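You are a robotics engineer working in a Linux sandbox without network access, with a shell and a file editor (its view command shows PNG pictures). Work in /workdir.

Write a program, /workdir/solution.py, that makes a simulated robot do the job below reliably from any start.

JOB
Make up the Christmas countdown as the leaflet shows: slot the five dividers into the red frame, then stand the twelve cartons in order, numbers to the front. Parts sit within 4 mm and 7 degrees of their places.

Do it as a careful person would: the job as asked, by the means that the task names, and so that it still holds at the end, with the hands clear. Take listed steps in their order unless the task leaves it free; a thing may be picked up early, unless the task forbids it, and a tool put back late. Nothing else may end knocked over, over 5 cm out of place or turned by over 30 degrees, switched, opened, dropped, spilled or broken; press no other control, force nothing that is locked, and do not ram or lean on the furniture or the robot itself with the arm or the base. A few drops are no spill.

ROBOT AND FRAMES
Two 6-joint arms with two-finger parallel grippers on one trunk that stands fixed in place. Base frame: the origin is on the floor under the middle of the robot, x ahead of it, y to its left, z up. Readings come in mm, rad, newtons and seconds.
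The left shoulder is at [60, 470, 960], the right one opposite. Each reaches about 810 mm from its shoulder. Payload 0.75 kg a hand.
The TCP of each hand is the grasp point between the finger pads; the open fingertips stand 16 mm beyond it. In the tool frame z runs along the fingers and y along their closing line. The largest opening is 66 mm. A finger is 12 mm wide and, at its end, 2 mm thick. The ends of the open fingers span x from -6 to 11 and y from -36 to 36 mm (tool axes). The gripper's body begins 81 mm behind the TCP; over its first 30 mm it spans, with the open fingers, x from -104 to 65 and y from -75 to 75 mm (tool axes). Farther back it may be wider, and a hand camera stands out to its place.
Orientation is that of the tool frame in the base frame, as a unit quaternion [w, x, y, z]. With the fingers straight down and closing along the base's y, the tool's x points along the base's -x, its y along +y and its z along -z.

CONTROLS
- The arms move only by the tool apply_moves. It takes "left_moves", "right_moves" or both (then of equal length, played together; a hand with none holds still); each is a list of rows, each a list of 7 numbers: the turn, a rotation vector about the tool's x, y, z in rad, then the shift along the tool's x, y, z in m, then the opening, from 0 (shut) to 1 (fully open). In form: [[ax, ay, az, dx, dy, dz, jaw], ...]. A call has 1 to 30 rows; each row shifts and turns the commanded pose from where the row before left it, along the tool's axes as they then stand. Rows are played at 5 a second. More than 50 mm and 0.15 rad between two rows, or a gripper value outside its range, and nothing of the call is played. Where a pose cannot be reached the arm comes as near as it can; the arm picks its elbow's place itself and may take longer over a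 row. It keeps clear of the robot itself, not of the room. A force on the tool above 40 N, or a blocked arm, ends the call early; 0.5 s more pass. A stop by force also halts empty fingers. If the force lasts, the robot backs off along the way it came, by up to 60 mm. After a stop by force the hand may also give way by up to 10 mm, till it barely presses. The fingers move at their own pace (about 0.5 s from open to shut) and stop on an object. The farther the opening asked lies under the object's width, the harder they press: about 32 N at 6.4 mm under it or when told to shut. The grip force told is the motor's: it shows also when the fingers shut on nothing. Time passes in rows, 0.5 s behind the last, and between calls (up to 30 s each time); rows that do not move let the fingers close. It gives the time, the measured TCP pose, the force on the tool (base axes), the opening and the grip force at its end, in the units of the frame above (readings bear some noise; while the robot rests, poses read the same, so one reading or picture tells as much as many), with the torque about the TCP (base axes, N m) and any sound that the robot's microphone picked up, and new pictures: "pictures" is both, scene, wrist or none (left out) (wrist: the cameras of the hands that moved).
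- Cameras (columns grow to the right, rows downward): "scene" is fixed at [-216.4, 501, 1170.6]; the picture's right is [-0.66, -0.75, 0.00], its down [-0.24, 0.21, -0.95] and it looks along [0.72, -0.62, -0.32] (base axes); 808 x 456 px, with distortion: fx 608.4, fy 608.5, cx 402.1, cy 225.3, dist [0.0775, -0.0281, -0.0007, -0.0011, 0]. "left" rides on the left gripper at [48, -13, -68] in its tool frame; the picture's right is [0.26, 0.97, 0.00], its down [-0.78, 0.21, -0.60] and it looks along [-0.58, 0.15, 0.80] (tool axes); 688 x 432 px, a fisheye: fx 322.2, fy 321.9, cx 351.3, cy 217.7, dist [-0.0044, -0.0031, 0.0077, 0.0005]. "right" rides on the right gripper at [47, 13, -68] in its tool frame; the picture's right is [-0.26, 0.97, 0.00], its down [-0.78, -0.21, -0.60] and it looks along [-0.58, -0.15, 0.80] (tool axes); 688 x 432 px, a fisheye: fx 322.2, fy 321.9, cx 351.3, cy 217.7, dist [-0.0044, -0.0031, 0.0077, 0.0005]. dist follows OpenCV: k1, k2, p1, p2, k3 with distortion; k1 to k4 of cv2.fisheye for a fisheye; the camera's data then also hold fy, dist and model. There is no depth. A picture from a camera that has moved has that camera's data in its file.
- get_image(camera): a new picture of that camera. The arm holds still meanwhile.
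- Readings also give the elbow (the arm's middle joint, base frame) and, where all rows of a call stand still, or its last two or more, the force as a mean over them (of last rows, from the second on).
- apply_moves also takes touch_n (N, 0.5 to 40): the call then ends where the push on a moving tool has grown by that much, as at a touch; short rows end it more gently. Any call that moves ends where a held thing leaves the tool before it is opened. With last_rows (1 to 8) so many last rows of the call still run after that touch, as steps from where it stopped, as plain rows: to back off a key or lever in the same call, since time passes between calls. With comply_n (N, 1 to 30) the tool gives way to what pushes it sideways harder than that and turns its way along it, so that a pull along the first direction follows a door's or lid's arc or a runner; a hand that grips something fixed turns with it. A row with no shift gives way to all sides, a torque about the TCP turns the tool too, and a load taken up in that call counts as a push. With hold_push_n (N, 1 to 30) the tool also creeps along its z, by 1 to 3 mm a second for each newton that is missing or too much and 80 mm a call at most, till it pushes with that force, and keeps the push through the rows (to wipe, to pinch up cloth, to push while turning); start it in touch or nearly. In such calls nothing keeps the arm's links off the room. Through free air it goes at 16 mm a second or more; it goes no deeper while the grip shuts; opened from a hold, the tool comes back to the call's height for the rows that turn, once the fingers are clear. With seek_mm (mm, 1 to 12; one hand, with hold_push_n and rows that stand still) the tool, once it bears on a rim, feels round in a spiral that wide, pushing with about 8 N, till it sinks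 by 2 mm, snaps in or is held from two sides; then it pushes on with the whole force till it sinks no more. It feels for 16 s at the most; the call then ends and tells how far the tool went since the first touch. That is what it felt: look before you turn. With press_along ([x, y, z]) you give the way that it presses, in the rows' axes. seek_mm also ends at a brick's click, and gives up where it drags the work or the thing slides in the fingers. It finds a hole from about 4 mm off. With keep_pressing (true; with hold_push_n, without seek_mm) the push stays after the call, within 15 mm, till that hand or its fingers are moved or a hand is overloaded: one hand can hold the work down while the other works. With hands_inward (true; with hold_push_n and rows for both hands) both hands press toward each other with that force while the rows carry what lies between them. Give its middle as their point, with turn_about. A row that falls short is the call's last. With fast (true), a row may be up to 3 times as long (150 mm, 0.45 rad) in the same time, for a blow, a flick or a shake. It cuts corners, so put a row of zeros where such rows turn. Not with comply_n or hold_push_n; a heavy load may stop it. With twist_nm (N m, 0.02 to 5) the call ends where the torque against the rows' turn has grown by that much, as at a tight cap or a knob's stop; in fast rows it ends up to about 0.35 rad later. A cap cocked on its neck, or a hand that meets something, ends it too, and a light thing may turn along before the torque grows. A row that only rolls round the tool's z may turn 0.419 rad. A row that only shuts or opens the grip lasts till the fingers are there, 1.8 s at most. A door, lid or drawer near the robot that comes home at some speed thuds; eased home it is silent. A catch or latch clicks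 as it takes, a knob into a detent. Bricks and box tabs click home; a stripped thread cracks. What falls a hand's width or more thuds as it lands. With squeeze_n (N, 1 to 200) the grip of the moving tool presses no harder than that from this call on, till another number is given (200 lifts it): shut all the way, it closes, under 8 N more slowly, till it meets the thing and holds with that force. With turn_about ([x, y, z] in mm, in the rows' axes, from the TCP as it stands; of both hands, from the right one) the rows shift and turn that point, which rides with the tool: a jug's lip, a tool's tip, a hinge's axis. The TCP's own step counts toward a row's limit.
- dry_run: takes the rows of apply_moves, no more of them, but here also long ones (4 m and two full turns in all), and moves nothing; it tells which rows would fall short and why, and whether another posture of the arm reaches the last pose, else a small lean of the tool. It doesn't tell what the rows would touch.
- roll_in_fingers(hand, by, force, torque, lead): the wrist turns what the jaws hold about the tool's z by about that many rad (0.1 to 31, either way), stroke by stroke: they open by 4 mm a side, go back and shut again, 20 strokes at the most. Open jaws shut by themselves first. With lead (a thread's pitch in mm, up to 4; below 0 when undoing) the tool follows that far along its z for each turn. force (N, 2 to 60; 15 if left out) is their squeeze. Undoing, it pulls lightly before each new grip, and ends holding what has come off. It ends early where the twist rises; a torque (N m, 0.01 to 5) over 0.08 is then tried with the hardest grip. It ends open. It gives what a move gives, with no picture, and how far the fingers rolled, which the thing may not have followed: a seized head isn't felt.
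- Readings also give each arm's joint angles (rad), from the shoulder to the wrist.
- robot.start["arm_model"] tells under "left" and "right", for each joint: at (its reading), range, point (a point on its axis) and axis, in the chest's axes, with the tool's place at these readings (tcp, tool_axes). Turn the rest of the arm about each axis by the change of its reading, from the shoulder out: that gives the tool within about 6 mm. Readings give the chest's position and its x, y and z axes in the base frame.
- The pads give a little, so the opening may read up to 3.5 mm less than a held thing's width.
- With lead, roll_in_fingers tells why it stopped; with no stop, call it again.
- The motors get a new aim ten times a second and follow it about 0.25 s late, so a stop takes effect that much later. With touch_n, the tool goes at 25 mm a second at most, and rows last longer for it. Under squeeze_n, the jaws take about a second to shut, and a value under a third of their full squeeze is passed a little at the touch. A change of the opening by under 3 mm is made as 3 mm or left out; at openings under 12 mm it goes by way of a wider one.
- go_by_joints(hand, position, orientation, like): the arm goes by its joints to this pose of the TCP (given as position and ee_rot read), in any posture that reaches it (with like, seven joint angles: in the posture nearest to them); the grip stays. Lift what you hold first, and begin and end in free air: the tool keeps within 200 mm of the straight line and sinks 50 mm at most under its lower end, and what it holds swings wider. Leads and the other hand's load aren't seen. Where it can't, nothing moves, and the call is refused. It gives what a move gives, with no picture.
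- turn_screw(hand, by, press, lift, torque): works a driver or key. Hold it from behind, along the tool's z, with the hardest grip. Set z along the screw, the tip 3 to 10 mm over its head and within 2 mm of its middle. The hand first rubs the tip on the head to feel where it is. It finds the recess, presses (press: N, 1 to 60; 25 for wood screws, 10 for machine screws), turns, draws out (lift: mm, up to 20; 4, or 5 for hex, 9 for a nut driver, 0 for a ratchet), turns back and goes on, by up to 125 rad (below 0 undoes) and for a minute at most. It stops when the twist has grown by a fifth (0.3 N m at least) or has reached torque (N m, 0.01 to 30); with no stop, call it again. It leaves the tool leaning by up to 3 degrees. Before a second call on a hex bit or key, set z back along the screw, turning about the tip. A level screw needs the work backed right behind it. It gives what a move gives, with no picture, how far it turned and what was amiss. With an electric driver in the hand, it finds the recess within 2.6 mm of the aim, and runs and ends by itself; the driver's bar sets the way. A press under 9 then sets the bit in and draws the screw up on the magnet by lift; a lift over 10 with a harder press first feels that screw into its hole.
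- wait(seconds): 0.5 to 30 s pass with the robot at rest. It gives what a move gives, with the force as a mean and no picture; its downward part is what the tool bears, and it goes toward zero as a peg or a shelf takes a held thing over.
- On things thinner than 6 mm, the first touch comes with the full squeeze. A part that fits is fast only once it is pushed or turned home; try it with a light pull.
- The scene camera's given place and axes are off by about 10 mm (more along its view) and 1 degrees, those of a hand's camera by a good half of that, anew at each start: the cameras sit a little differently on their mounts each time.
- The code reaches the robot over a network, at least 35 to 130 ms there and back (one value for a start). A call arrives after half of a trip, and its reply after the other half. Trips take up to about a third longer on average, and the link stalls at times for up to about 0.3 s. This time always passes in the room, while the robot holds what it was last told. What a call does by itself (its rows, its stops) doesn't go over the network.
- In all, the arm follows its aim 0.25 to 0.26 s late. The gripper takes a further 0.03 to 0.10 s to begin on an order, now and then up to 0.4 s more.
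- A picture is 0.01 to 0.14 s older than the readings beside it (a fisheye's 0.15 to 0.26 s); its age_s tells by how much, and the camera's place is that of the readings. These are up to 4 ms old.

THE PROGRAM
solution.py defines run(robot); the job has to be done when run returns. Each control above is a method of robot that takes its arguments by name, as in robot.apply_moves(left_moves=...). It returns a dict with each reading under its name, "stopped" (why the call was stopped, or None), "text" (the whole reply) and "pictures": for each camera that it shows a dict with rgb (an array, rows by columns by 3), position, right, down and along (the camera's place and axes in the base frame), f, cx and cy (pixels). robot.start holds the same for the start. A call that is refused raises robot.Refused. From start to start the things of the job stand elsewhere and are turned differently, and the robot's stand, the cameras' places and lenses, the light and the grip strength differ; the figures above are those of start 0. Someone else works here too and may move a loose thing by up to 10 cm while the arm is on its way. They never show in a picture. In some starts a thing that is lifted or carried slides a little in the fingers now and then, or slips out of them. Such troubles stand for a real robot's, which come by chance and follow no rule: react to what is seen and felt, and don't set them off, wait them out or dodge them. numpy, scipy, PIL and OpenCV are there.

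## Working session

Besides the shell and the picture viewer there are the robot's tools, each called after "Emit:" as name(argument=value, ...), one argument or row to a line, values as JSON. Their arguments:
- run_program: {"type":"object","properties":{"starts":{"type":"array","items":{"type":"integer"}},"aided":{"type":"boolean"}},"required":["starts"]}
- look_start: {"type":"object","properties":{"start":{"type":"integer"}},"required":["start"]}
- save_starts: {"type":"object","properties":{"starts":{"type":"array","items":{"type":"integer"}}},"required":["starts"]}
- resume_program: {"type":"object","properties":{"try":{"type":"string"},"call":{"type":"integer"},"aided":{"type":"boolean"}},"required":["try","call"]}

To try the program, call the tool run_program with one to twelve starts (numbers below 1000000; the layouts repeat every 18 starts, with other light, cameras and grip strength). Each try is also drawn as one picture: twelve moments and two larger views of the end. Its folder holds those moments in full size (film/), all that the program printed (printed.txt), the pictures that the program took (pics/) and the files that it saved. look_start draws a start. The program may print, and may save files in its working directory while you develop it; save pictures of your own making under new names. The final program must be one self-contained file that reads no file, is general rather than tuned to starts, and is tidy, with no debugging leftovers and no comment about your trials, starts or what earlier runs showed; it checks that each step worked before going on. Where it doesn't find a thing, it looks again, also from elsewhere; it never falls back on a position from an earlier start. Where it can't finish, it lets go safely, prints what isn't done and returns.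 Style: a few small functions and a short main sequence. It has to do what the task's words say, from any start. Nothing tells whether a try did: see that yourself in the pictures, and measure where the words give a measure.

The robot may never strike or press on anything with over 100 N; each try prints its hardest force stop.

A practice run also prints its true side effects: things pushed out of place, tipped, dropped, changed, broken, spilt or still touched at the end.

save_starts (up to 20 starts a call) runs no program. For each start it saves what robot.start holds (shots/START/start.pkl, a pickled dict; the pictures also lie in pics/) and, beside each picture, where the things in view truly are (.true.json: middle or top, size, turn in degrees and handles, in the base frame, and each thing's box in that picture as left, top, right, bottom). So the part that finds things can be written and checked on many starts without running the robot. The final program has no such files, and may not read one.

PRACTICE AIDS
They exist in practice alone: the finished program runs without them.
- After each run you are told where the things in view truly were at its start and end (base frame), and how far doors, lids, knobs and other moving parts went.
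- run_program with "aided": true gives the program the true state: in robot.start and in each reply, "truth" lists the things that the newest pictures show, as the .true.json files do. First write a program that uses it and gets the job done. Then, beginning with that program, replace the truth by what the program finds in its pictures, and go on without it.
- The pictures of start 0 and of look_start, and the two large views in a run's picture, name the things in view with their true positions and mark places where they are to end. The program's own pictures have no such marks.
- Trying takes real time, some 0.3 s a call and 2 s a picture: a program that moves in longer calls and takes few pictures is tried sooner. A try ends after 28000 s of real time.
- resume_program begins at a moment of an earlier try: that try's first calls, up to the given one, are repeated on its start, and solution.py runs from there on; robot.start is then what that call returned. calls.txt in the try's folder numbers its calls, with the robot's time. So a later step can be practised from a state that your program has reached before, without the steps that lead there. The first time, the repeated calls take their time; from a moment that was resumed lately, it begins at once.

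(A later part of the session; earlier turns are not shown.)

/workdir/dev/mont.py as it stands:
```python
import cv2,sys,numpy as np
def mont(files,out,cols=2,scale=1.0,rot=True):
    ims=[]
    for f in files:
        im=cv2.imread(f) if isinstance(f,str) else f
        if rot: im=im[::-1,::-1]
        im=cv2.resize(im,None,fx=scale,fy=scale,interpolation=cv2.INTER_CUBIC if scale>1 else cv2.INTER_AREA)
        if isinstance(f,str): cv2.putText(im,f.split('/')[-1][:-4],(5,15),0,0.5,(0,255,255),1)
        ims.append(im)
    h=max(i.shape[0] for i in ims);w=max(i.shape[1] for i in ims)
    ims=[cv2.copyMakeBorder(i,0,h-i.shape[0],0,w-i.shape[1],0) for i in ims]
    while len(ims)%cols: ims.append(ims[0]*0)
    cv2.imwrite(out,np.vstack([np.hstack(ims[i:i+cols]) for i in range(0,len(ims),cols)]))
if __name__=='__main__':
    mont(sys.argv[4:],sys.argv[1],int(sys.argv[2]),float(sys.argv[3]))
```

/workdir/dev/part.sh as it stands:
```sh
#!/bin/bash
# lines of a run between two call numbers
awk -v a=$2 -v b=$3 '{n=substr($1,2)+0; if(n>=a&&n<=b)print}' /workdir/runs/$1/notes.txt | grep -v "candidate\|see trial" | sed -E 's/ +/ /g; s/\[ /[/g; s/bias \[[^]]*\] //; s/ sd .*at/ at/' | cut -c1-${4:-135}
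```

```bash
cd /workdir; sed -n 850,1300p dev/main.py
```

```text
                arm.calibrate(view, self.frame, view.fingers)
                if view.shows_frame:
                    return True
            arm.move([arm.home])
        return False

    def frame_distance(self):
        """How far ahead of the robot's middle the frame first stood."""
        return np.mean([inv(arm.placement())[0, 3] for arm in self.arms])

    def tour(self, arm, stops, about=np.eye(4)):
        """The views, mirrored for the right arm, that an arm can take about a place."""
        for (x, y), distance, yaw, lean in stops:
            aim = carry(about, (x, y * arm.sign, 20))
            joints = arm.reach(view_pose(aim, distance, yaw * arm.sign, lean), aim)
            if (abs(joints - JOINT_RANGE.mean(0)) < np.ptp(JOINT_RANGE, axis=0) / 2).all():
                yield self.look(arm, self.route(arm, joints), searching=True)
            else:  #dev
                note("skipped", x, y, distance, yaw, lean, joints)  #dev

    def slanted_view(self, arm):
        """A view of the frame that shows none of its walls and dividers edge on."""
        for view in self.tour(arm, SLANTED_VIEWS, self.frame.place):
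            if view.shows_frame:
                return view
        raise Interrupted("the frame is not seen")

    def calibrate(self, arm):
        """Learn an arm's errors and the place of its fingers from views of the frame."""
        if arm is not self.busy:
            arm.forget(self.busy.placement() @ arm.shoulder)
        views = []
        for view in self.tour(arm, FRAME_VIEWS):
            views.append(view)
            arm.opening = 50 if len(views) % 2 else 66
        return sum(view.shows_frame for view in views) > 3 and arm.find_fingers(views) > .52

    def add_furniture(self):
        """Keep the hands off the leaflet behind the frame and off the robot's own platform."""
        leaflet = Shape([box((150 + k * 20, 330), (-330, 330), (0, 55 * (k + 1))) for k in range(5)], spacing=100)
        platform = Shape([box((-200, 125), (-1200, 300), (-200, -125))], spacing=1000)
        left = self.arms[0]
        self.fixed += [Thing("leaflet", leaflet, np.eye(4)), Thing("platform", platform, left.placement() @ left.shoulder)]

    def survey(self):
        """Look over the whole mat, each time from elsewhere, for the parts that are not yet seated."""
        views, aside = [], standing(*RANDOM.uniform(-25, 25, 2) * (self.surveys > 0))
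        self.surveys += 1
        for arm in sorted(self.arms, key=lambda arm: arm is not self.busy):
            arm.opening = 66
            views += self.tour(arm, MAT_VIEWS, aside)
        edges_at = functools.cache(functools.partial(level_edges, views))
        loose = [part for part in self.parts if not part.seated]
        for part in loose:
            part.place = None
        for shape in (CARTON, LONG, SHORT):
            wanted = [part for part in loose if part.shape is shape]
            if wanted:
                self.assign(wanted, self.find(wanted, views, edges_at))
        return all(part.place is not None for part in loose) or self.surveys > 2

    def find(self, wanted, views, edges_at):
        """The things of one shape that the views show in the wanted parts' slots or on the mat."""
        shape = wanted[0].shape
        enough, spare = (.28, 12) if shape is CARTON else (.23, 5)
        found = [self.examine(Thing("trial", shape, self.frame.place @ part.slot), views) for part in wanted if part.released]
        found = [trial for trial in found if trial.quality > enough]
        places = itertools.islice(likely_places(edges_at, shape, self.frame.place), len(wanted) + spare)
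        trials = [self.examine(Thing("trial", shape, place), views) for place in places]
        for trial in sorted(trials, key=lambda trial: -trial.quality):
            if trial.quality > enough and len(found) < len(wanted) and not self.overlaps(trial, found):
                found.append(trial)
        return found

    def examine(self, trial, views):
        """Fit a supposed thing in the views that show it best, and note how well it fits and its colour."""
        nearest = sorted(views, key=lambda view: -self.sight(view, trial))[:5]
        fits = [self.see(view, trial, spread(.3, 4, 2, .7)) for view in nearest]
        trial.place, trial.quality = best_of(fits).place, np.mean([seen.quality for seen in fits])
        if trial.shape is CARTON:
            colours = [paint(view, inv(view.camera) @ trial.place, self.blocks(view)) for view in nearest]
            colours = sorted((colour for colour in colours if colour is not None), key=sum)
            trial.colour = np.mean(colours[:2], axis=0) if colours else np.full(3, -.6)
        note("candidate", gap(np.eye(4), trial.place)[3:], round(np.degrees(gap(np.eye(4), trial.place)[2])), np.array([f.quality for f in fits]), trial.colour if trial.shape is CARTON else "")  #dev
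        return trial

    def sight(self, view, thing):
        """How large the unhidden edges of a thing appear in a view."""
        place = inv(view.camera) @ thing.place
        return len(visible_edges(view, thing.shape, place, view.fingers)[0]) / norm(place[:3, 3])

    def overlaps(self, thing, found):
        relief = Relief([other for other in self.others() + found if other.shape is not STAND])
        return relief.clearance(carry(thing.place, thing.shape.points * (.6, .8, 1))) < -12

    def assign(self, wanted, found):
        """Give each part the found thing that suits it: cartons by colour, dividers by nearness."""
        costs = np.array([[norm(thing.colour - part.colour) if part.colour else
                           norm(thing.place[:3, 3] - part.slot[:3, 3]) ** 2 for thing in found] for part in wanted])
        for row, column in zip(*linear_sum_assignment(costs.reshape(len(wanted), len(found)))):
            self.settle(wanted[row], found[column].place)
            note("assigned", wanted[row].name, robot_frame(self, wanted[row].place), round(costs[row, column], 2))  #dev

    def settle(self, part, place):
        """Note where a part stands, and whether that is its slot."""
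        off = gap(self.frame.place @ part.slot, place)
        part.place, part.seated = place, norm(off[3:]) < 3.5 and norm(off[:3]) < np.radians(5)
        if part.seated and part.shape is not CARTON:
            self.frame.shape = self.frame.shape.joined(part.shape, part.slot)

    def free_spots(self, thing):
        """Poses on the mat, in front of the frame, where there is room for a thing."""
        relief = Relief(self.others(thing))
        spots = itertools.starmap(standing, itertools.product((-110, -150, -190), (-110, -60, 60, 110)))
        return [spot for spot in spots if relief.clearance(carry(spot, thing.shape.points * (1.5, 1.5, 0))) >= 0]

    def holds(self, thing, place, twists=(0,), drop=0):
        """For each arm and pinch, the best way to hold a thing at a place: with room, and far from the arm's limits."""
        relief = Relief(self.others(thing))

        def weigh(arm, turn, lean, along):
            tool = raised(place, drop) @ standing(0, 0, 0, turn) @ pinch(thing.shape, lean, along)
            joints = arm.reach(tool, carry(tool, FINGERTIP))
            reached = arm.tool(joints)
            tilt = np.degrees(norm(gap(tool, reached)[:3]))
            room = min(relief.clearance(carry(reached, hand_shape(width).points)) for width in (3, 22))
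            spare = min(*(joints - JOINT_RANGE[0]), *(JOINT_RANGE[1] - joints))
            twist = (turn + 90) % 180 - 90
            cost = tilt ** 2 + (twist / 6) ** 2 + 8 * (lean - .3) ** 2 + abs(along) / 10
            for weight, excess in [(2, 7 - room), (2000, .15 - spare), (200, lean - .73), (30, 1 - joints[2]),
                                   (2500, joints[1] + .08 - SHOULDER_END)]:
                cost += weight * max(0, excess) ** 2
            return Hold(cost + 1000 * (room < 0 or spare < 0 or tilt > 16), arm, standing(0, 0, 0, turn), (lean, along))

        return [min((weigh(arm, half + twist, *grasp) for half in (0, 180) for twist in twists), key=lambda hold: hold.cost)
                for arm in self.arms for grasp in PINCHES.get(thing.shape, WALL_PINCHES)]

    def plan(self, thing):
        """How to take a thing, how to set it down, and where: in its slot, or on the way there for a new grip."""
        def transfer(starts, ends):
            return min(((start.cost + end.cost, start, end) for start, end in zip(starts, ends)), key=lambda way: way[0])

        starts = self.holds(thing, thing.place, (0, 25, -25) if thing.shape is CARTON else (0,))
        ends = self.holds(thing, self.frame.place @ thing.slot, drop=8 if thing.shape is CARTON else 0)
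        ways = [(*transfer(starts, ends), thing.slot)]
        if thing.shape is CARTON and ways[0][0] > min(end.cost for end in ends) + 15:
            for spot in self.free_spots(thing):
                stops = self.holds(thing, spot)
                cost, start, end = transfer(starts, stops)
                ways.append((cost + transfer(stops, ends)[0] + 15, start, end, inv(self.frame.place) @ spot))
        cost, start, end, spot = min(ways, key=lambda way: way[0])
        note("plan", thing.name, start.arm.side, "lean %.0f along %d" % (np.degrees(start.pinch[0]), start.pinch[1]), "cost %.0f (%.0f + %.0f) direct %.0f" % (cost, start.cost, end.cost, ways[0][0]), "to", spot[:3, 3], "twist %.0f" % np.degrees(norm(gap(np.eye(4), start.turn)[:3])))  #dev
        if cost > 1000:
            raise Interrupted(f"no way is seen to move {thing.name}")
        return start, end, spot

    def confirm(self, view, thing):
        """Make sure that a thing is near its believed pose. Less will do edge on, and after a new search for it."""
        seen = self.see(view, thing, spread(.5, 4, 3, 1))
        if seen.quality < .4 and thing.shape is CARTON:
            seen = best_of([seen, self.see(view, thing, spread(.5, 12, 10, 1))])
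        if seen.quality < (.33 if thing.shape is CARTON else .2) * .88 ** thing.misses:
            thing.misses += 1
            raise Interrupted(f"{thing.name} is not where it was")
        thing.place = seen.place

    def take(self, thing, arm, grasp):
        """Look at a thing from above and pinch it with the tool at a pose in the thing's axes."""
        def over(height):
            tool = raised(thing.place @ grasp, height)
            return tool, carry(tool, FINGERTIP)

        arm.opening = 66
        view = self.look(arm, self.route(arm, arm.reach(*over(90 - over(0)[1][2]))))
        if thing is not self.frame:
            self.confirm(view, thing)
        arm.opening = 22
        arm.move([arm.reach(*over(18))], pace=25)
        for height in (12, 6, 0, 0, 0):
            miss = arm.ease(*over(height))
            if not height and (abs(miss[:3]) < (1.5, 1.5, 2.5)).all():
                break
        arm.grip(0)
        if not .8 < arm.width < 2.9:
            raise Interrupted(f"the fingers missed {thing.name}")

    def let_go(self, arm):
        """Open the fingers, rise and look."""
        arm.grip(16)
        self.held, tool = None, arm.tool()
        arm.move([arm.reach(raised(tool, 14))], pace=10)
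        arm.opening = 66
        return self.look(arm, [arm.reach(raised(tool, 95 - carry(tool, FINGERTIP)[2]))])

    def slide_frame(self, ahead, slack):
        """Slide the frame over the mat by its front wall, to so far ahead of where it first stood."""
        self.anchor = standing(ahead, 0)
        self.take_bearings()
        for _ in range(3):
            hold = min(self.holds(self.frame, self.frame.place @ FRONT_WALL), key=lambda hold: hold.cost)
            if norm(gap(self.anchor, self.frame.place)[3:]) < slack or hold.cost > 1000:
                break
            note("plan slide", round(ahead), hold.arm.side, hold.pinch[1], round(hold.cost))  #dev
            arm = hold.arm
            self.take(self.frame, arm, FRONT_WALL @ hold.turn @ pinch(FRAME, *hold.pinch))
            tool = raised(self.anchor @ inv(self.frame.place) @ arm.tool(), 1.5)
            self.frame.doubt = self.frame.doubt + spread(0, 1, 2, 0)
            arm.move([arm.reach(tool)], pace=6)
            for _ in range(2):
                miss = arm.ease(tool, self.anchor[:3, 3])
            self.frame.place = self.anchor @ standing(*miss[:2], 0, miss[3])
            self.let_go(arm)
            self.slanted_view(arm)
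            note("RESULT slide", miss, gap(np.eye(4), self.frame.place)[2:5] * (57.3, 1, 1))  #dev
        return True

    def pick(self, thing, hold):
        """Pinch a thing and lift it clear."""
        arm = hold.arm
        self.take(thing, arm, hold.turn @ pinch(thing.shape, *hold.pinch))
        held = inv(thing.place @ hold.turn) @ arm.tool()
        _, along, height = carry(held, FINGERTIP)
        lean = np.arctan2(-held[1, 2], -held[2, 2])
        self.held = thing
        self.pinched = arm.fingers @ inv(pinch(thing.shape, lean, along, thing.shape.points[:, 2].max() - height))
        self.in_hand = self.pinched
        note("pinched", arm.width, "lean %.1f along %.1f height %.1f lateral %.1f" % (np.degrees(lean), along, height, _))  #dev
        arm.move([arm.reach(raised(arm.tool(), 14 if thing.place[2, 3] < FLOOR - 1 else RIM))], pace=10)

    def lower(self, arm, spot):
        """Bring the held thing down to a spot in the frame's axes. Gives whether it got there."""
        shape = self.held.shape
        gates = GATES[shape] if spot[2, 3] > 1 else ()

        def at(height):
            place = raised(self.frame.place @ spot, height - spot[2, 3])
            if height < inside:
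                place[:2, 3] += (self.anchor @ spot - place)[:2, 3].clip(-2.5, 2.5)
            pivot = np.r_[place[:2, 3], max(height, (height + RIM) / 2) if gates else height]
            return place @ inv(self.in_hand) @ arm.fingers, pivot

        def foot():
            return arm.camera()[2] @ self.in_hand[:, 3]

        def sink(height):
            for _ in range(12):
                if foot() < height + 1.5 or arm.load > free + 5:
                    break
                arm.ease(*at(max(height, foot() - 6)))
            return foot() < height + 5

        inside = gates[-1] - 8 if gates else -1
        self.look(arm, self.route(arm, arm.reach(*at(75))))
        dip = RIM - carry(arm.camera(arm.reach(*at(RIM))) @ self.in_hand, shape.points)[:, 2].min()
        top = dip + (RIM if gates else 0)
        arm.move([arm.reach(*at(top + 16))], pace=15)
        free = max(3, arm.load)
        arm.ease(*at(top + 11))
        self.look(arm)
        arm.ease(*at(top + 7))
        end = spot[2, 3] + dip + 1
        if shape is CARTON and gates:
            end = max(end + 2, RIM + dip - 45 / (dip + .1))
        for gate in gates:
            if not sink(gate + dip + 7):
                break
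            for height in (4.5, 3.5, 3, 2.5):
                if abs(arm.ease(*at(gate + dip + height))[:2]).max() < .8:
                    break
            self.frame.doubt = self.frame.doubt + spread(0, .4, 1, 0)
        down = sink(end)
        self.look(arm)
        note("down" if down else "BLOCKED", "dip %.1f end %.1f foot %.1f" % (dip, end, foot()), gap(self.frame.place @ spot, self.held.place)[3:], np.degrees(gap(self.frame.place @ spot, self.held.place)[:3]))  #dev
        return down

    def put(self, hold, spot):
        """Set the held thing down, trying a little to the sides where it catches, let go and see how it stands."""
        arm, thing = hold.arm, self.held
        for aside in ((0, 0), (0, 0), (0, 1.5), (0, -1.5), (1, 0), (-1, 0), (0, 3), (0, -3)):
            if self.lower(arm, spot @ standing(*aside) @ hold.turn):
                break
            arm.move([arm.reach(raised(arm.tool(), 20))], pace=10)
        else:
            raise Interrupted(f"{thing.name} does not go in")
        thing.place, thing.released = self.frame.place @ spot, True
        view = self.let_go(arm)
        if thing.shape is not CARTON:
            view = self.slanted_view(arm)
        near, far = (self.see(view, thing, doubt, self.frame.place @ spot) for doubt in PLAY[thing.shape is CARTON])
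        seen = far if far.quality > near.quality + .06 else near
        if seen.quality < .23:
            raise Interrupted(f"{thing.name} is not seen where it was put")
        self.settle(thing, seen.place)
        note("RESULT", thing.name, thing.seated, round(near.quality, 2), round(far.quality, 2), gap(self.frame.place @ spot, seen.place)[3:].round(1), np.degrees(gap(self.frame.place @ spot, seen.place)[:3]).round(1), "frame", (gap(np.eye(4), self.frame.place)[2:5] * (57.3, 1, 1)).round(1))  #dev

    def recover(self):
        """After trouble: lift the hand away, letting go if it holds no part."""
        arm, self.troubled = self.busy, True
        if not (self.held and .8 < arm.width < 4):
            self.held = None
            arm.grip(max(arm.opening, 16))
        arm.move([arm.reach(raised(arm.tool(), max(5, 130 - arm.tool()[2, 3])))], pace=15)
        arm.restart(arm.joints)

    def take_bearings(self):
        """After trouble: find the frame again and, with empty hands, all else."""
        if self.troubled:
            self.slanted_view(self.busy)
            self.troubled = False
            if not self.held:
                self.survey()

    def install(self, part):
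        """Bring a part into its slot, or to a spot on the way where it can be given a new grip."""
        self.take_bearings()
        if part.place is None:
            raise Interrupted(f"{part.name} is not seen")
        if not part.seated:
            if not self.held:
                start, *self.errand = self.plan(part)
                self.pick(part, start)
            self.put(*self.errand)
        return part.seated

    def review(self):
        """Look over the filled frame once more, and see to any carton that is not in its place."""
        views = list(self.tour(self.busy, FRAME_VIEWS[:2] + SLANTED_VIEWS, self.frame.place))
        missed = [part for part in self.parts if part.shape is CARTON
                  and best_of(self.see(view, part, spread(1.5, 2, 1, 1)) for view in views).quality < .25]
        for part in missed:
            part.seated, self.troubled = False, True
        for part in missed:
            self.insist(self.install, part)
        return True

    def insist(self, job, *arguments):
        """Repeat a job till it tells that it is done, getting clear after any trouble."""
        for _ in range(7):
            try:
                if job(*arguments):
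                    return
            except Interrupted as trouble:
                print("Starting over:", trouble)
                note("TROUBLE", trouble)  #dev
                with contextlib.suppress(Interrupted):
                    self.recover()
        raise Interrupted(f"the step '{job.__name__}' does not succeed")

    def withdraw(self):
        """Set down what is still held, and bring the hand clear."""
        arm = self.busy
        if self.held:
            ways = [(hold.cost, spot @ hold.turn) for spot in self.free_spots(self.held) for hold in self.holds(self.held, spot)
                    if hold.arm is arm and hold.pinch == self.errand[0].pinch]
            _, spot = min(ways, key=lambda way: way[0], default=(0, standing(-160, 0)))
            self.lower(arm, inv(self.frame.place) @ spot)
            self.let_go(arm)
        arm.move(self.route(arm, arm.home))
        return True


def run(robot):
    bench = Bench(robot)
    dividers, far_cartons, near_cartons = bench.parts[:5], bench.parts[5:13], bench.parts[13:]
    try:
        bench.insist(bench.find_frame)
        for arm in sorted(bench.arms, key=lambda arm: arm is not bench.busy):
            bench.insist(bench.calibrate, arm)
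        bench.add_furniture()
        bench.insist(bench.survey)
        bench.fixed += [Thing("stand", STAND, part.place) for part in dividers]
        bench.insist(bench.slide_frame, -np.clip(bench.frame_distance() - 520, 0, 42), 7)
        for part in dividers + far_cartons:
            bench.insist(bench.install, part)
        bench.insist(bench.slide_frame, 0, 3)
        for part in near_cartons:
            bench.insist(bench.install, part)
        bench.insist(bench.review)
    except Interrupted as trouble:
        print(f"Giving up, as {trouble}. Not in place:", ", ".join(part.name for part in bench.parts if not part.seated))
    with contextlib.suppress(Interrupted):
        bench.insist(bench.withdraw)
```

```bash
cd /workdir/dev; bash part.sh 023_start411 70 115 220 | head -120
```

```text
[70 164] frame right 1 0.62 [0.01 0.02 -0.02] [0.2 0.69 -0.37] at [0. 0. 0.]
[70 164] see long divider 1 0.43 [0.03 0.55 -0.02] [-0.06 0.13 0.49]
[72 167] ease 31.1 [1. -1.3 -0.2 -0.4] fz 4.5 elbow 1.75
[73 168] ease 25.1 [-0.6 -2.1 -3.1 0.3] fz 5.1 elbow 1.75
[74 169] ease 19.1 [-1.4 -1.8 -2.2 0.1] fz 5.2 elbow 1.75
[75 170] ease 19.1 [-0. -0.8 -1.8 0.3] fz 4.5 elbow 1.75
[76 172] pinched 2.0 lean 25.4 along 19.9 height 17.3 lateral -0.2
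[79 177] in hand 0.38 [0.3 0.3 -0.4 -0.1 -0.3 0.8] 0.45 [1.3 1. -0.7 0.5 3.2 3.1] shift 5.1
[79 177] SLID
[79 177] frame right 1 0.53 [0. -0.03 -0. ] [0.14 -0.01 0.12] at [0. 0. 0.]
[81 180] ease 40.0 [3.1 0.6 3.1 0. ] fz 3.0 elbow 0.98
[82 180] in hand 0.46 [-0.1 0. 0.1 0. 0.1 -0. ] 0.46 [-0.7 0.1 0.2 0.1 0.2 0.5] shift 1.7
[82 180] frame right 1 0.52 [-0.03 0.02 -0. ] [-0.18 0.16 0.2 ] at [0. 0. 0.]
[83 182] ease 36.0 [0.8 -1.1 0.1 0. ] fz 2.5 elbow 0.98
[84 183] ease 33.5 [0.8 -1.1 2.2 0. ] fz 4.2 elbow 0.98
[85 184] ease 32.5 [1. -1.1 1.8 -0.1] fz 3.4 elbow 0.98
[86 185] ease 32.0 [-0.4 -0.4 -0.3 -0.2] fz 3.1 elbow 0.98
[87 186] ease 27.4 [-0.3 0.6 1.1 0. ] fz 3.7 elbow 0.98
[88 187] ease 25.9 [-0.7 0.2 0. -0.1] fz 3.6 elbow 0.98
[89 188] ease 24.7 [-1.7 -0.5 -1.6 0. ] fz 4.1 elbow 0.98
[90 189] ease 24.2 [-0.8 -0.3 -1.6 0.1] fz 4.1 elbow 0.98
[91 190] ease 23.9 [-0.1 0.2 -1.7 0.1] fz 4.0 elbow 0.98
[92 191] ease 20.0 [2.7 1.4 3.1 0.2] fz 5.4 elbow 0.98
[93 192] ease 18.6 [1.9 1.2 2.3 0.1] fz 5.7 elbow 0.98
[94 194] ease 16.7 [2. 1. 5.5 -0. ] fz 10.1 elbow 0.98
[95 194] in hand 0.36 [-0.4 -0.1 -0.3 -0. 0.4 -0.4] 0.43 [-2.5 -0.2 0.2 0.1 -0.2 0.2] shift 4.5
[95 194] frame right 1 0.51 [-0.08 -0.8 0.42] [3.37 -0.74 -1.85] at [0. 0. 0.]
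[95 194] BLOCKED dip 0.0 end 4.0 foot 10.2 [-0.08 0.76 7.22] [-0.74 0.08 -1.29]
[98 199] in hand 0.41 [-0.4 0.2 -0.5 -0. 0.9 -0.1] 0.42 [-2.4 0.2 -0.1 0.2 1. 1.1] shift 5.0
[98 199] frame right 1 0.49 [-0.02 0.25 -0.18] [-0.78 0.26 0.43] at [0.89 1.88 1.03]
[100 202] ease 40.0 [-1.3 -1.2 -2. 0.2] fz 3.1 elbow 0.93
[101 203] in hand 0.40 [-0.4 0.2 -0.5 -0.1 0.2 -0.4] 0.42 [-2.9 -0. 0. 0. -0.7 0.2] shift 5.4
[101 203] frame right 1 0.52 [-0.01 0.18 -0.11] [-0.65 -0.21 -0.26] at [0.74 1.74 0.93]
[102 204] ease 36.0 [1.5 -0.5 -1.1 -0. ] fz 4.3 elbow 0.95
[103 206] ease 33.5 [1.2 0.3 -0.7 -0.2] fz 3.5 elbow 0.95
[104 206] ease 32.5 [-1. -0.6 -2.1 -0.2] fz 1.9 elbow 0.96
[105 208] ease 32.0 [-0.1 0.3 -3. -0.3] fz 2.2 elbow 0.96
[106 209] ease 26.0 [-0.6 1.8 1.1 0. ] fz 4.0 elbow 0.96
[107 210] ease 24.7 [-0.1 2.1 2.3 -0.1] fz 4.5 elbow 0.96
[108 211] ease 24.2 [-2.1 -0.3 -2.6 -0.2] fz 2.2 elbow 0.96
[109 212] ease 23.9 [-1.8 -0.4 -2.6 0. ] fz 3.6 elbow 0.96
[110 213] ease 23.7 [-0.5 0.2 -2.3 0.2] fz 3.9 elbow 0.96
[111 215] ease 19.5 [0.5 0.3 0.7 0.3] fz 4.5 elbow 0.96
[112 216] ease 16.9 [3.5 1.8 5.1 0.1] fz 9.6 elbow 0.97
[113 217] in hand 0.36 [-0.4 -0. -0.1 0. 0.5 -0.4] 0.45 [-2.6 -0.2 0.4 0.2 0.1 0.5] shift 5.2
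[113 217] SLID
[113 217] frame right 1 0.52 [-0.09 -1.3 0.67] [3.56 -0.67 -1.21] at [0.66 1.67 1.08]
[113 217] BLOCKED dip 0.0 end 4.0 foot 11.7 [-0.24 -0.23 8.66] [-2.82 0.83 -0.55]
```

```bash
cd /workdir/dev; cat show.py; cat t30.py; cat shim.py
```

```text
import sys,pickle,glob,cv2,numpy as np
from mont import mont
import functools
@functools.cache
def load(rundir): return pickle.load(open(rundir+'/log.pkl','rb'))
@functools.cache
def files(rundir):
    fs=sorted(glob.glob(f'{rundir}/pics/*.png'),key=lambda f:int(f.split('/')[-1].split('_')[0])); fs=[f for f in fs if not f.split('/')[-1].startswith('000_')]
    return dict(zip([i for i,(n,k,r) in enumerate(load(rundir)['log']) if i and r.get('pictures')],fs))
def folder(n):
    a=str(n).split('_'); return glob.glob(f'/workdir/runs/{int(a[0]):03d}_*'+('start'+a[1] if len(a)>1 else ''))[0]
def overlay(rundir,v,s=1.0,draw=True):
    f=files(rundir)[v['call']]
    im=cv2.resize(cv2.imread(f),None,fx=s,fy=s,interpolation=cv2.INTER_CUBIC)
    for px,met in (v.get('drawn',[]) if draw else []):
        for u,m in zip(px,met): cv2.circle(im,(int(round(((u[0]+.5)*s-.5)*8)),int(round(((u[1]+.5)*s-.5)*8))),5,(0,255,0) if m>.5 else (255,0,255),-1,cv2.LINE_AA,3)
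    im=im[::-1,::-1].copy(); cv2.putText(im,str(v['call'])+' '+f.split('/')[-1][:-4],(5,15),0,.5,(0,255,255)); return im
if __name__=='__main__':
    run=folder(sys.argv[1])
    L=pickle.load(open(run+'/log.pkl','rb')); V={v['call']:v for v in L['views']}
    cols,s=int(sys.argv[2]),float(sys.argv[3]); raw='raw' in sys.argv
    calls=[int(a) for a in sys.argv[4:] if a!='raw']
    mont([overlay(run,V.get(c,dict(call=c)),s,not raw) for c in calls],'/workdir/dev/a.png',cols,1,False)
import replay,show,sys,pickle,importlib.util,numpy as np
def own(n):
    spec=importlib.util.spec_from_file_location('sol',show.folder(n)+'/solution.py');m=importlib.util.module_from_spec(spec);sys.modules['sol']=m;spec.loader.exec_module(m);m.DEV['replay']=True;return m
if __name__=='__main__':
  n=sys.argv[1]; last=int(sys.argv[2]); m=own(n); m.DEV['level']=0; r=replay.Replay(n,True); r.mod=m; out=[]
  pick=m.Bench.pick; held=m.Bench.see_held; st={}
  def p(s,t,h): pick(s,t,h); st['prior']=s.in_hand.copy(); st['n']=0; st['pinch']=h.pinch
  def sh(s,view,arm):
    st['n']+=1
    out.append(dict(call=m.DEV['calls'],n=st['n'],name=s.held.name,prior=st['prior'],pinch=st['pinch'],fingers=arm.fingers,blocks=s.blocks(view,s.held),view={k:v for k,v in view.__dict__.items()}))
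    held(s,view,arm)
    if m.DEV['calls']>last: raise KeyboardInterrupt
  m.Bench.pick=p; m.Bench.see_held=sh
  try: m.run(r)
  except KeyboardInterrupt: pass
  for o in out: o['view']['image']=o['view']['image'].astype(np.float16)
  pickle.dump(out,open(f'held_{n}.pkl','wb')); print(len(out))


# ---- development shim
import pickle, time, traceback, sys
np.set_printoptions(precision=2, suppress=True, linewidth=200)
DEV = dict(level=2, see=3, calls=0, views=[], log=[], t=0)
def note(*a, level=1):
    if level <= DEV["level"]:
        if DEV.get("replay"): print("[%d %.0f]" % (DEV["calls"], DEV["t"]), *a)
        else:
            with open("notes.txt", "a") as f: print("[%d %.0f]" % (DEV["calls"], DEV["t"]), *a, file=f)
def record(view, fits):
    best = max(fits, key=lambda f: f.quality); d = DEV.pop("drawn", {}).get(best.quality)
    DEV["old"] = np.array([f.quality for f in fits] + [d[1] if d else 0])
    if d: view.__dict__.setdefault("drawn", []).append(d[0])
def keep(view):
    view.call = DEV["calls"]; view.__dict__.setdefault("drawn", []); DEV["views"].append(dict(call=view.call, drawn=view.drawn, camera=view.camera))
def robot_frame(bench, place):
    T = inv(bench.arms[0].placement()) @ place
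    return T[:3, 3].round(1), round(float(np.degrees(np.arctan2(T[1, 0], T[0, 0]))), 1)
class Recorder:
    def __init__(s, robot): s.robot = robot; s.start = robot.start; s.Refused = robot.Refused; s.save("start", {}, robot.start)
    def save(s, name, kw, r):
        d = dict(r); DEV["t"] = r.get("time", DEV["t"])
        if d.get("pictures"): d["pictures"] = {k: {a: b for a, b in p.items() if a != "rgb"} for k, p in d["pictures"].items()}
        if r.get("truth"): DEV["truth"] = r["truth"]
        DEV["log"].append((name, kw, d))
    def __getattr__(s, name):
        def call(**kw):
            r = getattr(s.robot, name)(**kw); DEV["calls"] += 1; s.save(name, kw, r); return r
        return call
_run = run
def run(robot):
    t0 = time.time(); c0 = time.process_time()
    try: _run(Recorder(robot))
    except Exception: traceback.print_exc(file=sys.stdout)
    print("real", round(time.time() - t0), "cpu", round(time.process_time() - c0), "calls", DEV["calls"], "sim", DEV["t"])
    if not DEV.get("replay"):
        pickle.dump(dict(log=DEV["log"], fits=DEV.get("fits"), views=[{k: v for k, v in d.items() if k not in ("image", "clear")} for d in DEV["views"]]), open("log.pkl", "wb"))
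```

```bash
cd /workdir/dev; python show.py 23_411 2 1.3 79 95 raw; cp a.png b.png; python show.py 23_411 2 1.3 79 95; python - <<'E'
import cv2,numpy as np
a=cv2.imread('/workdir/dev/a.png');b=cv2.imread('/workdir/dev/b.png');cv2.imwrite('/workdir/dev/a.png',np.vstack([b,a]))
E
```

```text
(no output)
```

View /workdir/dev/a.png

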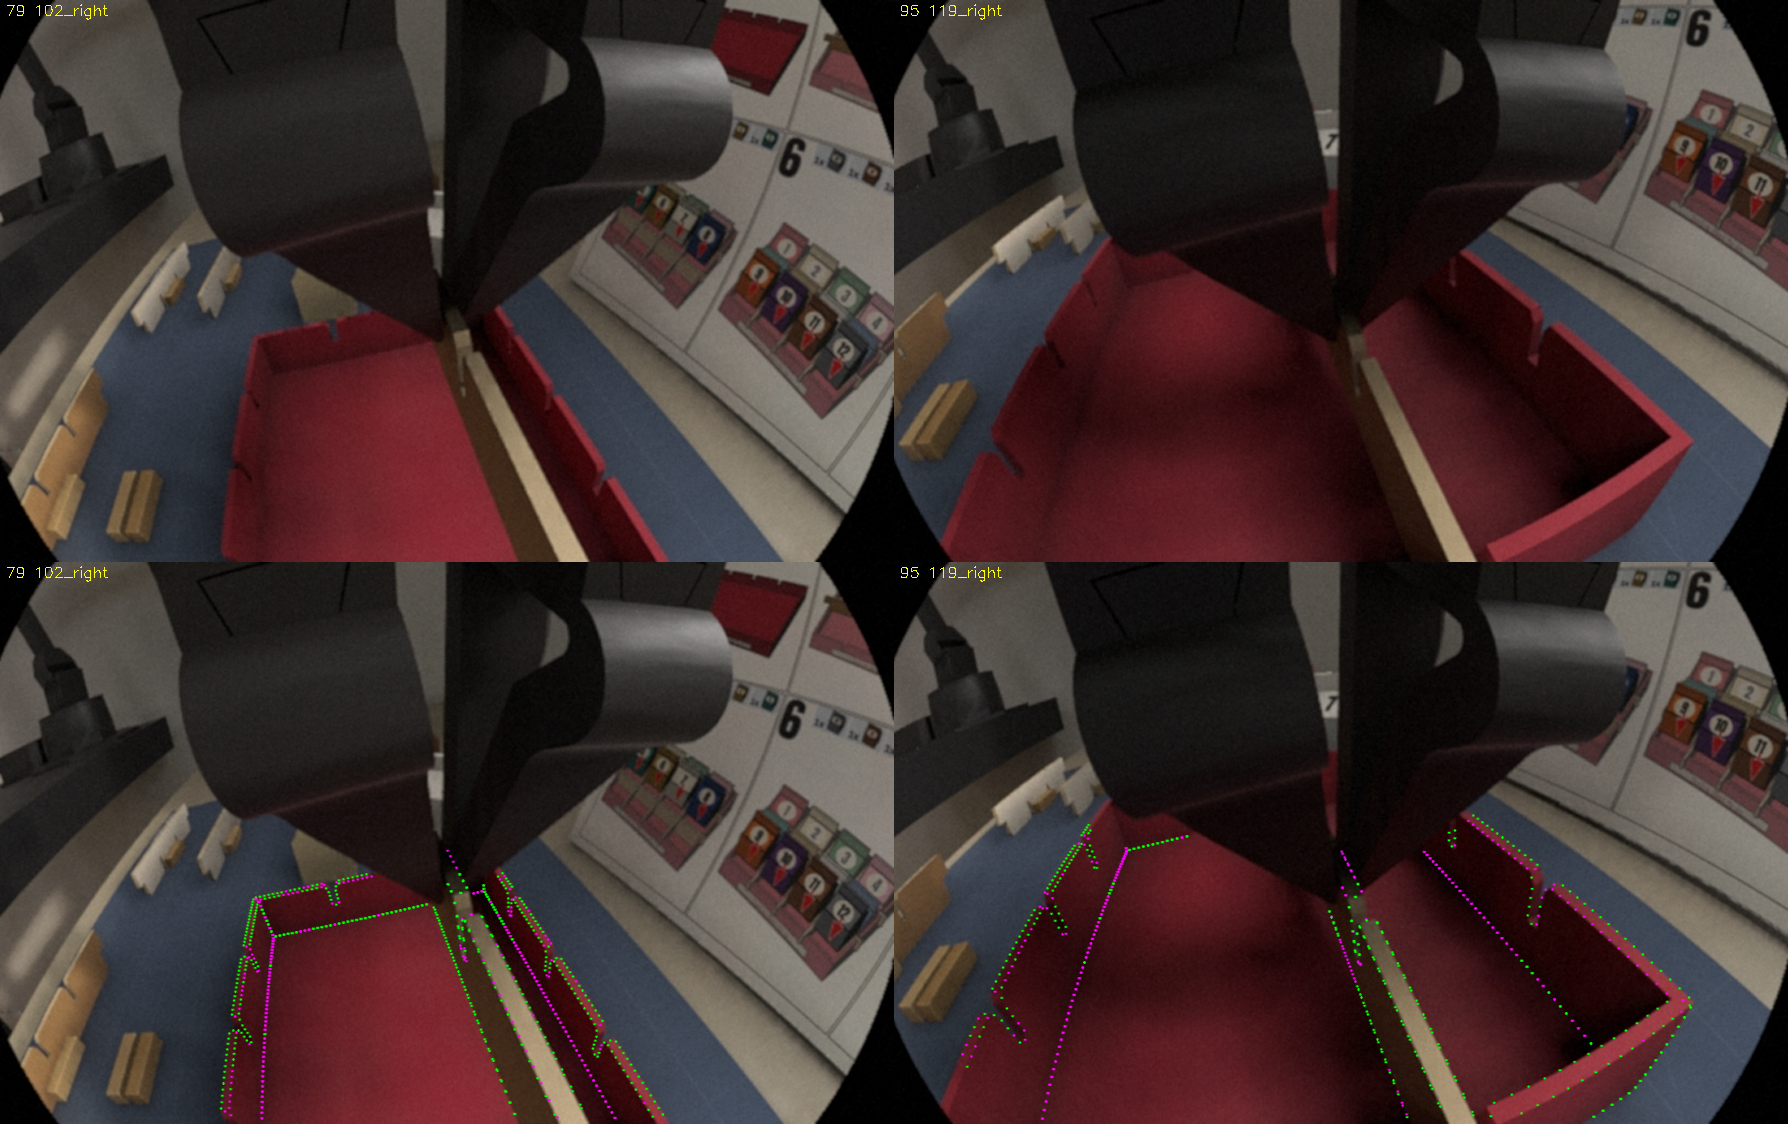

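```bash
cd /workdir/dev; grep -n "fingers" ../runs/023_start411/notes.txt; bash part.sh 023_start411 113 260 200 | grep -v ease | head -90
```

```text
1:[0 0] fingers left 1 0.82 [-0.05 -0.15  0.06] [ 3.07 -6.55  1.79]
2:[0 0] fingers right 1 0.71 [-0.03 -0.55  0.04] [-6.32 -2.35  3.9 ]
11:[19 39] fingers left 7 0.79 [-0.15 -0.09  0.01] [ 3.06 -6.61  1.94]
19:[34 79] fingers right 7 0.73 [-0.12 -0.44  0.12] [-6.46 -2.21  4.44]
[113 217] in hand 0.36 [-0.4 -0. -0.1 0. 0.5 -0.4] 0.45 [-2.6 -0.2 0.4 0.2 0.1 0.5] shift 5.2
[113 217] SLID
[113 217] frame right 1 0.52 [-0.09 -1.3 0.67] [3.56 -0.67 -1.21] at [0.66 1.67 1.08]
[113 217] BLOCKED dip 0.0 end 4.0 foot 11.7 [-0.24 -0.23 8.66] [-2.82 0.83 -0.55]
[116 222] in hand 0.43 [-0.1 0.3 -0.4 -0.1 0.2 0.2] 0.43 [-1.2 0.4 -0.2 0.1 0.5 1.2] shift 3.1
[116 222] frame right 1 0.45 [0.04 0.26 -0.16] [-0.9 -0.03 0.19] at [2.07 2.75 1.5 ]
[119 225] in hand 0.42 [-0.2 0.3 -0.4 -0.1 -0.1 -0.1] 0.43 [-1. 0.3 -0.2 -0.1 -0.3 0.3] shift 1.9
[119 225] frame right 1 0.46 [0. 0.12 -0.13] [-0.71 -0.02 -0.06] at [1.91 2.59 1.54]
[135 243] in hand 0.44 [-0.4 0.4 -1.1 -0.3 0.5 -0.3] 0.43 [-2. 0.3 -0.7 -0.1 0. 0.4] shift 3.8
[135 243] frame right 1 0.5 [-0.05 -0.24 0.18] [-0.78 0.89 0.04] at [1.84 2.42 1.62]
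[135 243] BLOCKED dip 0.0 end 4.0 foot 10.8 [0.19 1.66 7.77] [-0.88 -0.08 -0.98]
[138 248] in hand 0.50 [-0.4 0.5 -0.8 -0.2 0.6 -0.2] 0.50 [-3.4 0.3 -0.3 -0. -0.1 1.1] shift 6.9
[138 248] frame right 1 0.48 [0.01 0. -0.08] [-1.63 0.3 0.56] at [2.13 1.18 1.32]
[141 251] in hand 0.47 [-0.5 0.4 -0.8 -0.2 0.4 -0.2] 0.48 [-3.6 0.2 -0.2 -0. -0.6 0.8] shift 6.9
[141 251] frame right 1 0.51 [0.01 -0. -0.02] [-0.91 -0.02 0.28] at [2.09 0.51 1.19]
[149 260] in hand 0.43 [-0.4 0.1 -1. -0.2 0.6 -0.2] 0.45 [-2.7 -0. -0.5 0. 0.2 0.8] shift 5.4
[149 260] frame right 1 0.52 [-0.08 -0.68 0.44] [1.52 -0.28 -0.8 ] at [2.08 0.18 1.17]
[149 260] BLOCKED dip 0.0 end 4.0 foot 10.6 [-0.05 -0.38 7.62] [-0.59 0.23 -0.83]
[152 265] in hand 0.51 [-0.4 0.4 -0.9 -0.2 0.7 -0.1] 0.52 [-3.2 0.3 -0.4 0. 0.3 1.3] shift 6.6
[152 265] frame right 1 0.49 [-0.01 -0.03 -0.01] [-0.74 -0.04 0.5 ] at [2.88 0.42 1.53]
[155 269] in hand 0.41 [-0.4 0.5 -0.8 -0.2 0.5 -0.2] 0.50 [-3.8 0.3 -0.3 0. -0.1 1.3] shift 7.8
[155 269] SLID
[155 269] frame right 1 0.51 [-0.02 0.02 0. ] [-0.18 0.06 0.11] at [2.88 0.1 1.41]
[168 282] in hand 0.43 [0.2 0. 0.4 0.1 -0.1 0.2] 0.43 [1.1 0.1 0.2 0. 0.3 -0.1] shift 1.9
[168 282] frame right 1 0.49 [0.04 0.49 -0.28] [0.04 -0.47 -1.53] at [2.87 0.03 1.37]
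[168 282] BLOCKED dip 0.0 end 4.0 foot 19.2 [0.1 1.62 16.23] [-0.03 0.62 0.96]
[171 287] in hand 0.42 [0.2 -0. 0.2 0.1 -0.2 0.3] 0.41 [0.3 0.1 0.2 0.2 0.3 0.8] shift 0.9
[171 287] frame right 1 0.51 [0.04 -0.08 0.05] [-0.2 -0.42 0.26] at [2.34 1.1 2.83]
[174 291] in hand 0.50 [0.2 0. 0.2 0.1 -0.2 0.1] 0.50 [0.6 0.1 0.1 0. 0.1 0.2] shift 0.8
[174 291] frame right 1 0.47 [-0.01 -0.04 0. ] [-0.43 -0.16 0.03] at [2.38 0.99 2.84]
[192 310] in hand 0.48 [0.2 -0.2 -0.3 0.1 -0.2 0.3] 0.48 [1.2 -0. -0.5 0.1 0.5 0.4] shift 1.9
[192 310] frame right 1 0.56 [-0.01 0.36 -0.21] [-3.03 -0.47 -1.63] at [2.39 0.83 2.88]
[192 310] down dip 0.0 end 4.0 foot 6.8 [0. 3.09 3.85] [-0.32 -0.32 -0.04]
[196 316] frame right 1 0.42 [0.03 -0.06 0.18] [1.66 -0.65 0.24] at [1.98 -0.93 4.88]
[198 320] frame right 1 0.54 [-0.01 -0.12 0.11] [0.18 -0.08 -1.06] at [2.07 -0.31 4.8 ]
[198 320] see long divider 1 0.42 [-0.09 -0.54 0.03] [-0.02 0.46 -0.01]
[198 320] see long divider 1 0.37 [0.13 -1.25 -0.1 ] [0.14 0.53 0.89]
[198 320] RESULT long divider 1 True 0.42 0.37 [-0. 0.5 -0. ] [-0.1 -0.5 0. ] frame [2.1 -0.1 4.9]
[198 320] plan long divider 2 right lean 15 along 21 cost 4 (2 + 2) direct 4 to [-21. 0. 3.] twist 0
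[201 329] frame right 1 0.42 [-0.02 0.06 -0.15] [-1.65 -0.24 0.13] at [2.12 -0.13 4.92]
[201 329] frame right 9 0.42 [0.14 0.22 -0.23] [-3.14 0.92 -1.04] at [2.12 -0.13 4.92]
[201 329] see long divider 2 0.48 [-0.04 -0.79 -0.15] [-0.65 0.55 0.62]
[206 335] pinched 2.0 lean 14.8 along 20.2 height 16.5 lateral -0.1
[210 348] in hand 0.41 [0.1 0.6 -0.3 0. -0.4 0.4] 0.48 [2.5 1.3 -0.8 0.5 2.7 2.9] shift 6.3
[210 348] SLID
[210 348] frame right 1 0.43 [-0.04 -0.13 0.13] [0.29 0.02 -0.11] at [2.09 0.1 4.84]
[213 352] in hand 0.48 [-0.1 -0.1 -0. 0. 0.1 0. ] 0.48 [-0.7 -0.1 0.1 0.1 0.1 0.4] shift 1.6
[213 352] frame right 1 0.47 [-0.04 -0.16 0.07] [0.24 -0.43 -0.16] at [2.14 0.12 4.85]
[225 364] in hand 0.44 [-0.1 -0.2 -0.3 0. 0.6 -0. ] 0.46 [-0.9 -0.3 -0.1 0.1 0.5 0.5] shift 2.2
[225 364] frame right 1 0.45 [-0.09 -0.77 0.58] [1.57 -0.2 -0.15] at [2.19 0.13 4.94]
[225 364] BLOCKED dip 0.0 end 4.0 foot 11.3 [-0.24 0.46 8.26] [-0.18 0.2 -0.96]
[228 370] in hand 0.50 [-0.1 0.1 -0.3 0. 0.6 0. ] 0.51 [-2.1 0.1 0. 0.2 0.4 1.2] shift 4.9
[228 370] frame right 1 0.45 [0.03 0.1 -0.13] [-0.13 -0.09 -0.66] at [3.13 0.19 5.34]
[231 373] in hand 0.49 [-0.2 0. -0.3 -0. 0.5 -0.1] 0.44 [-3.1 -0. 0.2 0.2 -0.2 1.1] shift 6.7
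[231 373] frame right 1 0.49 [-0.01 -0.01 0.03] [0.25 -0.23 -0.17] at [3.04 0.27 5.55]
[240 383] in hand 0.44 [-0.1 -0.1 -0.5 -0. 0.6 0. ] 0.45 [-1.1 -0.1 -0.3 0.1 0.7 0.9] shift 2.8
[240 383] frame right 1 0.46 [0.01 -0.13 0.14] [1.75 -0.84 -0.95] at [3.05 0.36 5.63]
[240 383] BLOCKED dip 0.0 end 4.0 foot 11.3 [-0.39 0.95 8.34] [-0.27 0.46 -0.95]
[243 388] in hand 0.50 [-0.1 0.1 -0.3 0. 0.6 0.1] 0.43 [-2.8 0.1 0.1 0.3 0.5 1.9] shift 6.8
[243 388] frame right 1 0.49 [0.06 0.06 -0.06] [-0.27 -0.36 -0.42] at [3.25 1.85 6.55]
[246 391] in hand 0.52 [-0.2 -0. -0.3 -0. 0.4 -0. ] 0.50 [-2.6 -0.1 0.1 0.1 -0.2 0.8] shift 5.3
[246 391] frame right 1 0.44 [-0.02 0.06 0.01] [0.26 -0.17 -0.28] at [3.19 1.84 6.77]
[256 403] in hand 0.46 [-0.1 -0.4 -0.3 0.1 0.5 0.1] 0.45 [-1.3 -0.4 -0.1 0.2 0.5 0.8] shift 2.9
[256 403] frame right 1 0.41 [-0.04 -0.72 0.61] [1.89 0.14 -0.25] at [3.18 1.98 6.86]
[256 403] frame right 9 0.42 [0.01 -0.69 0.73] [1.74 0.35 -0.29] at [3.18 1.98 6.86]
[256 403] BLOCKED dip 0.0 end 4.0 foot 11.6 [-0.2 -0.65 8.55] [-0.32 0.18 -0.79]
[259 408] in hand 0.51 [-0.2 0. -0.3 0. 0.5 0. ] 0.44 [-2.3 0. 0. 0.2 0.4 1.4] shift 5.4
[259 408] frame right 1 0.48 [-0.03 -0.07 0.05] [-0. 0.03 0.14] at [4.1 2.37 7.11]
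```

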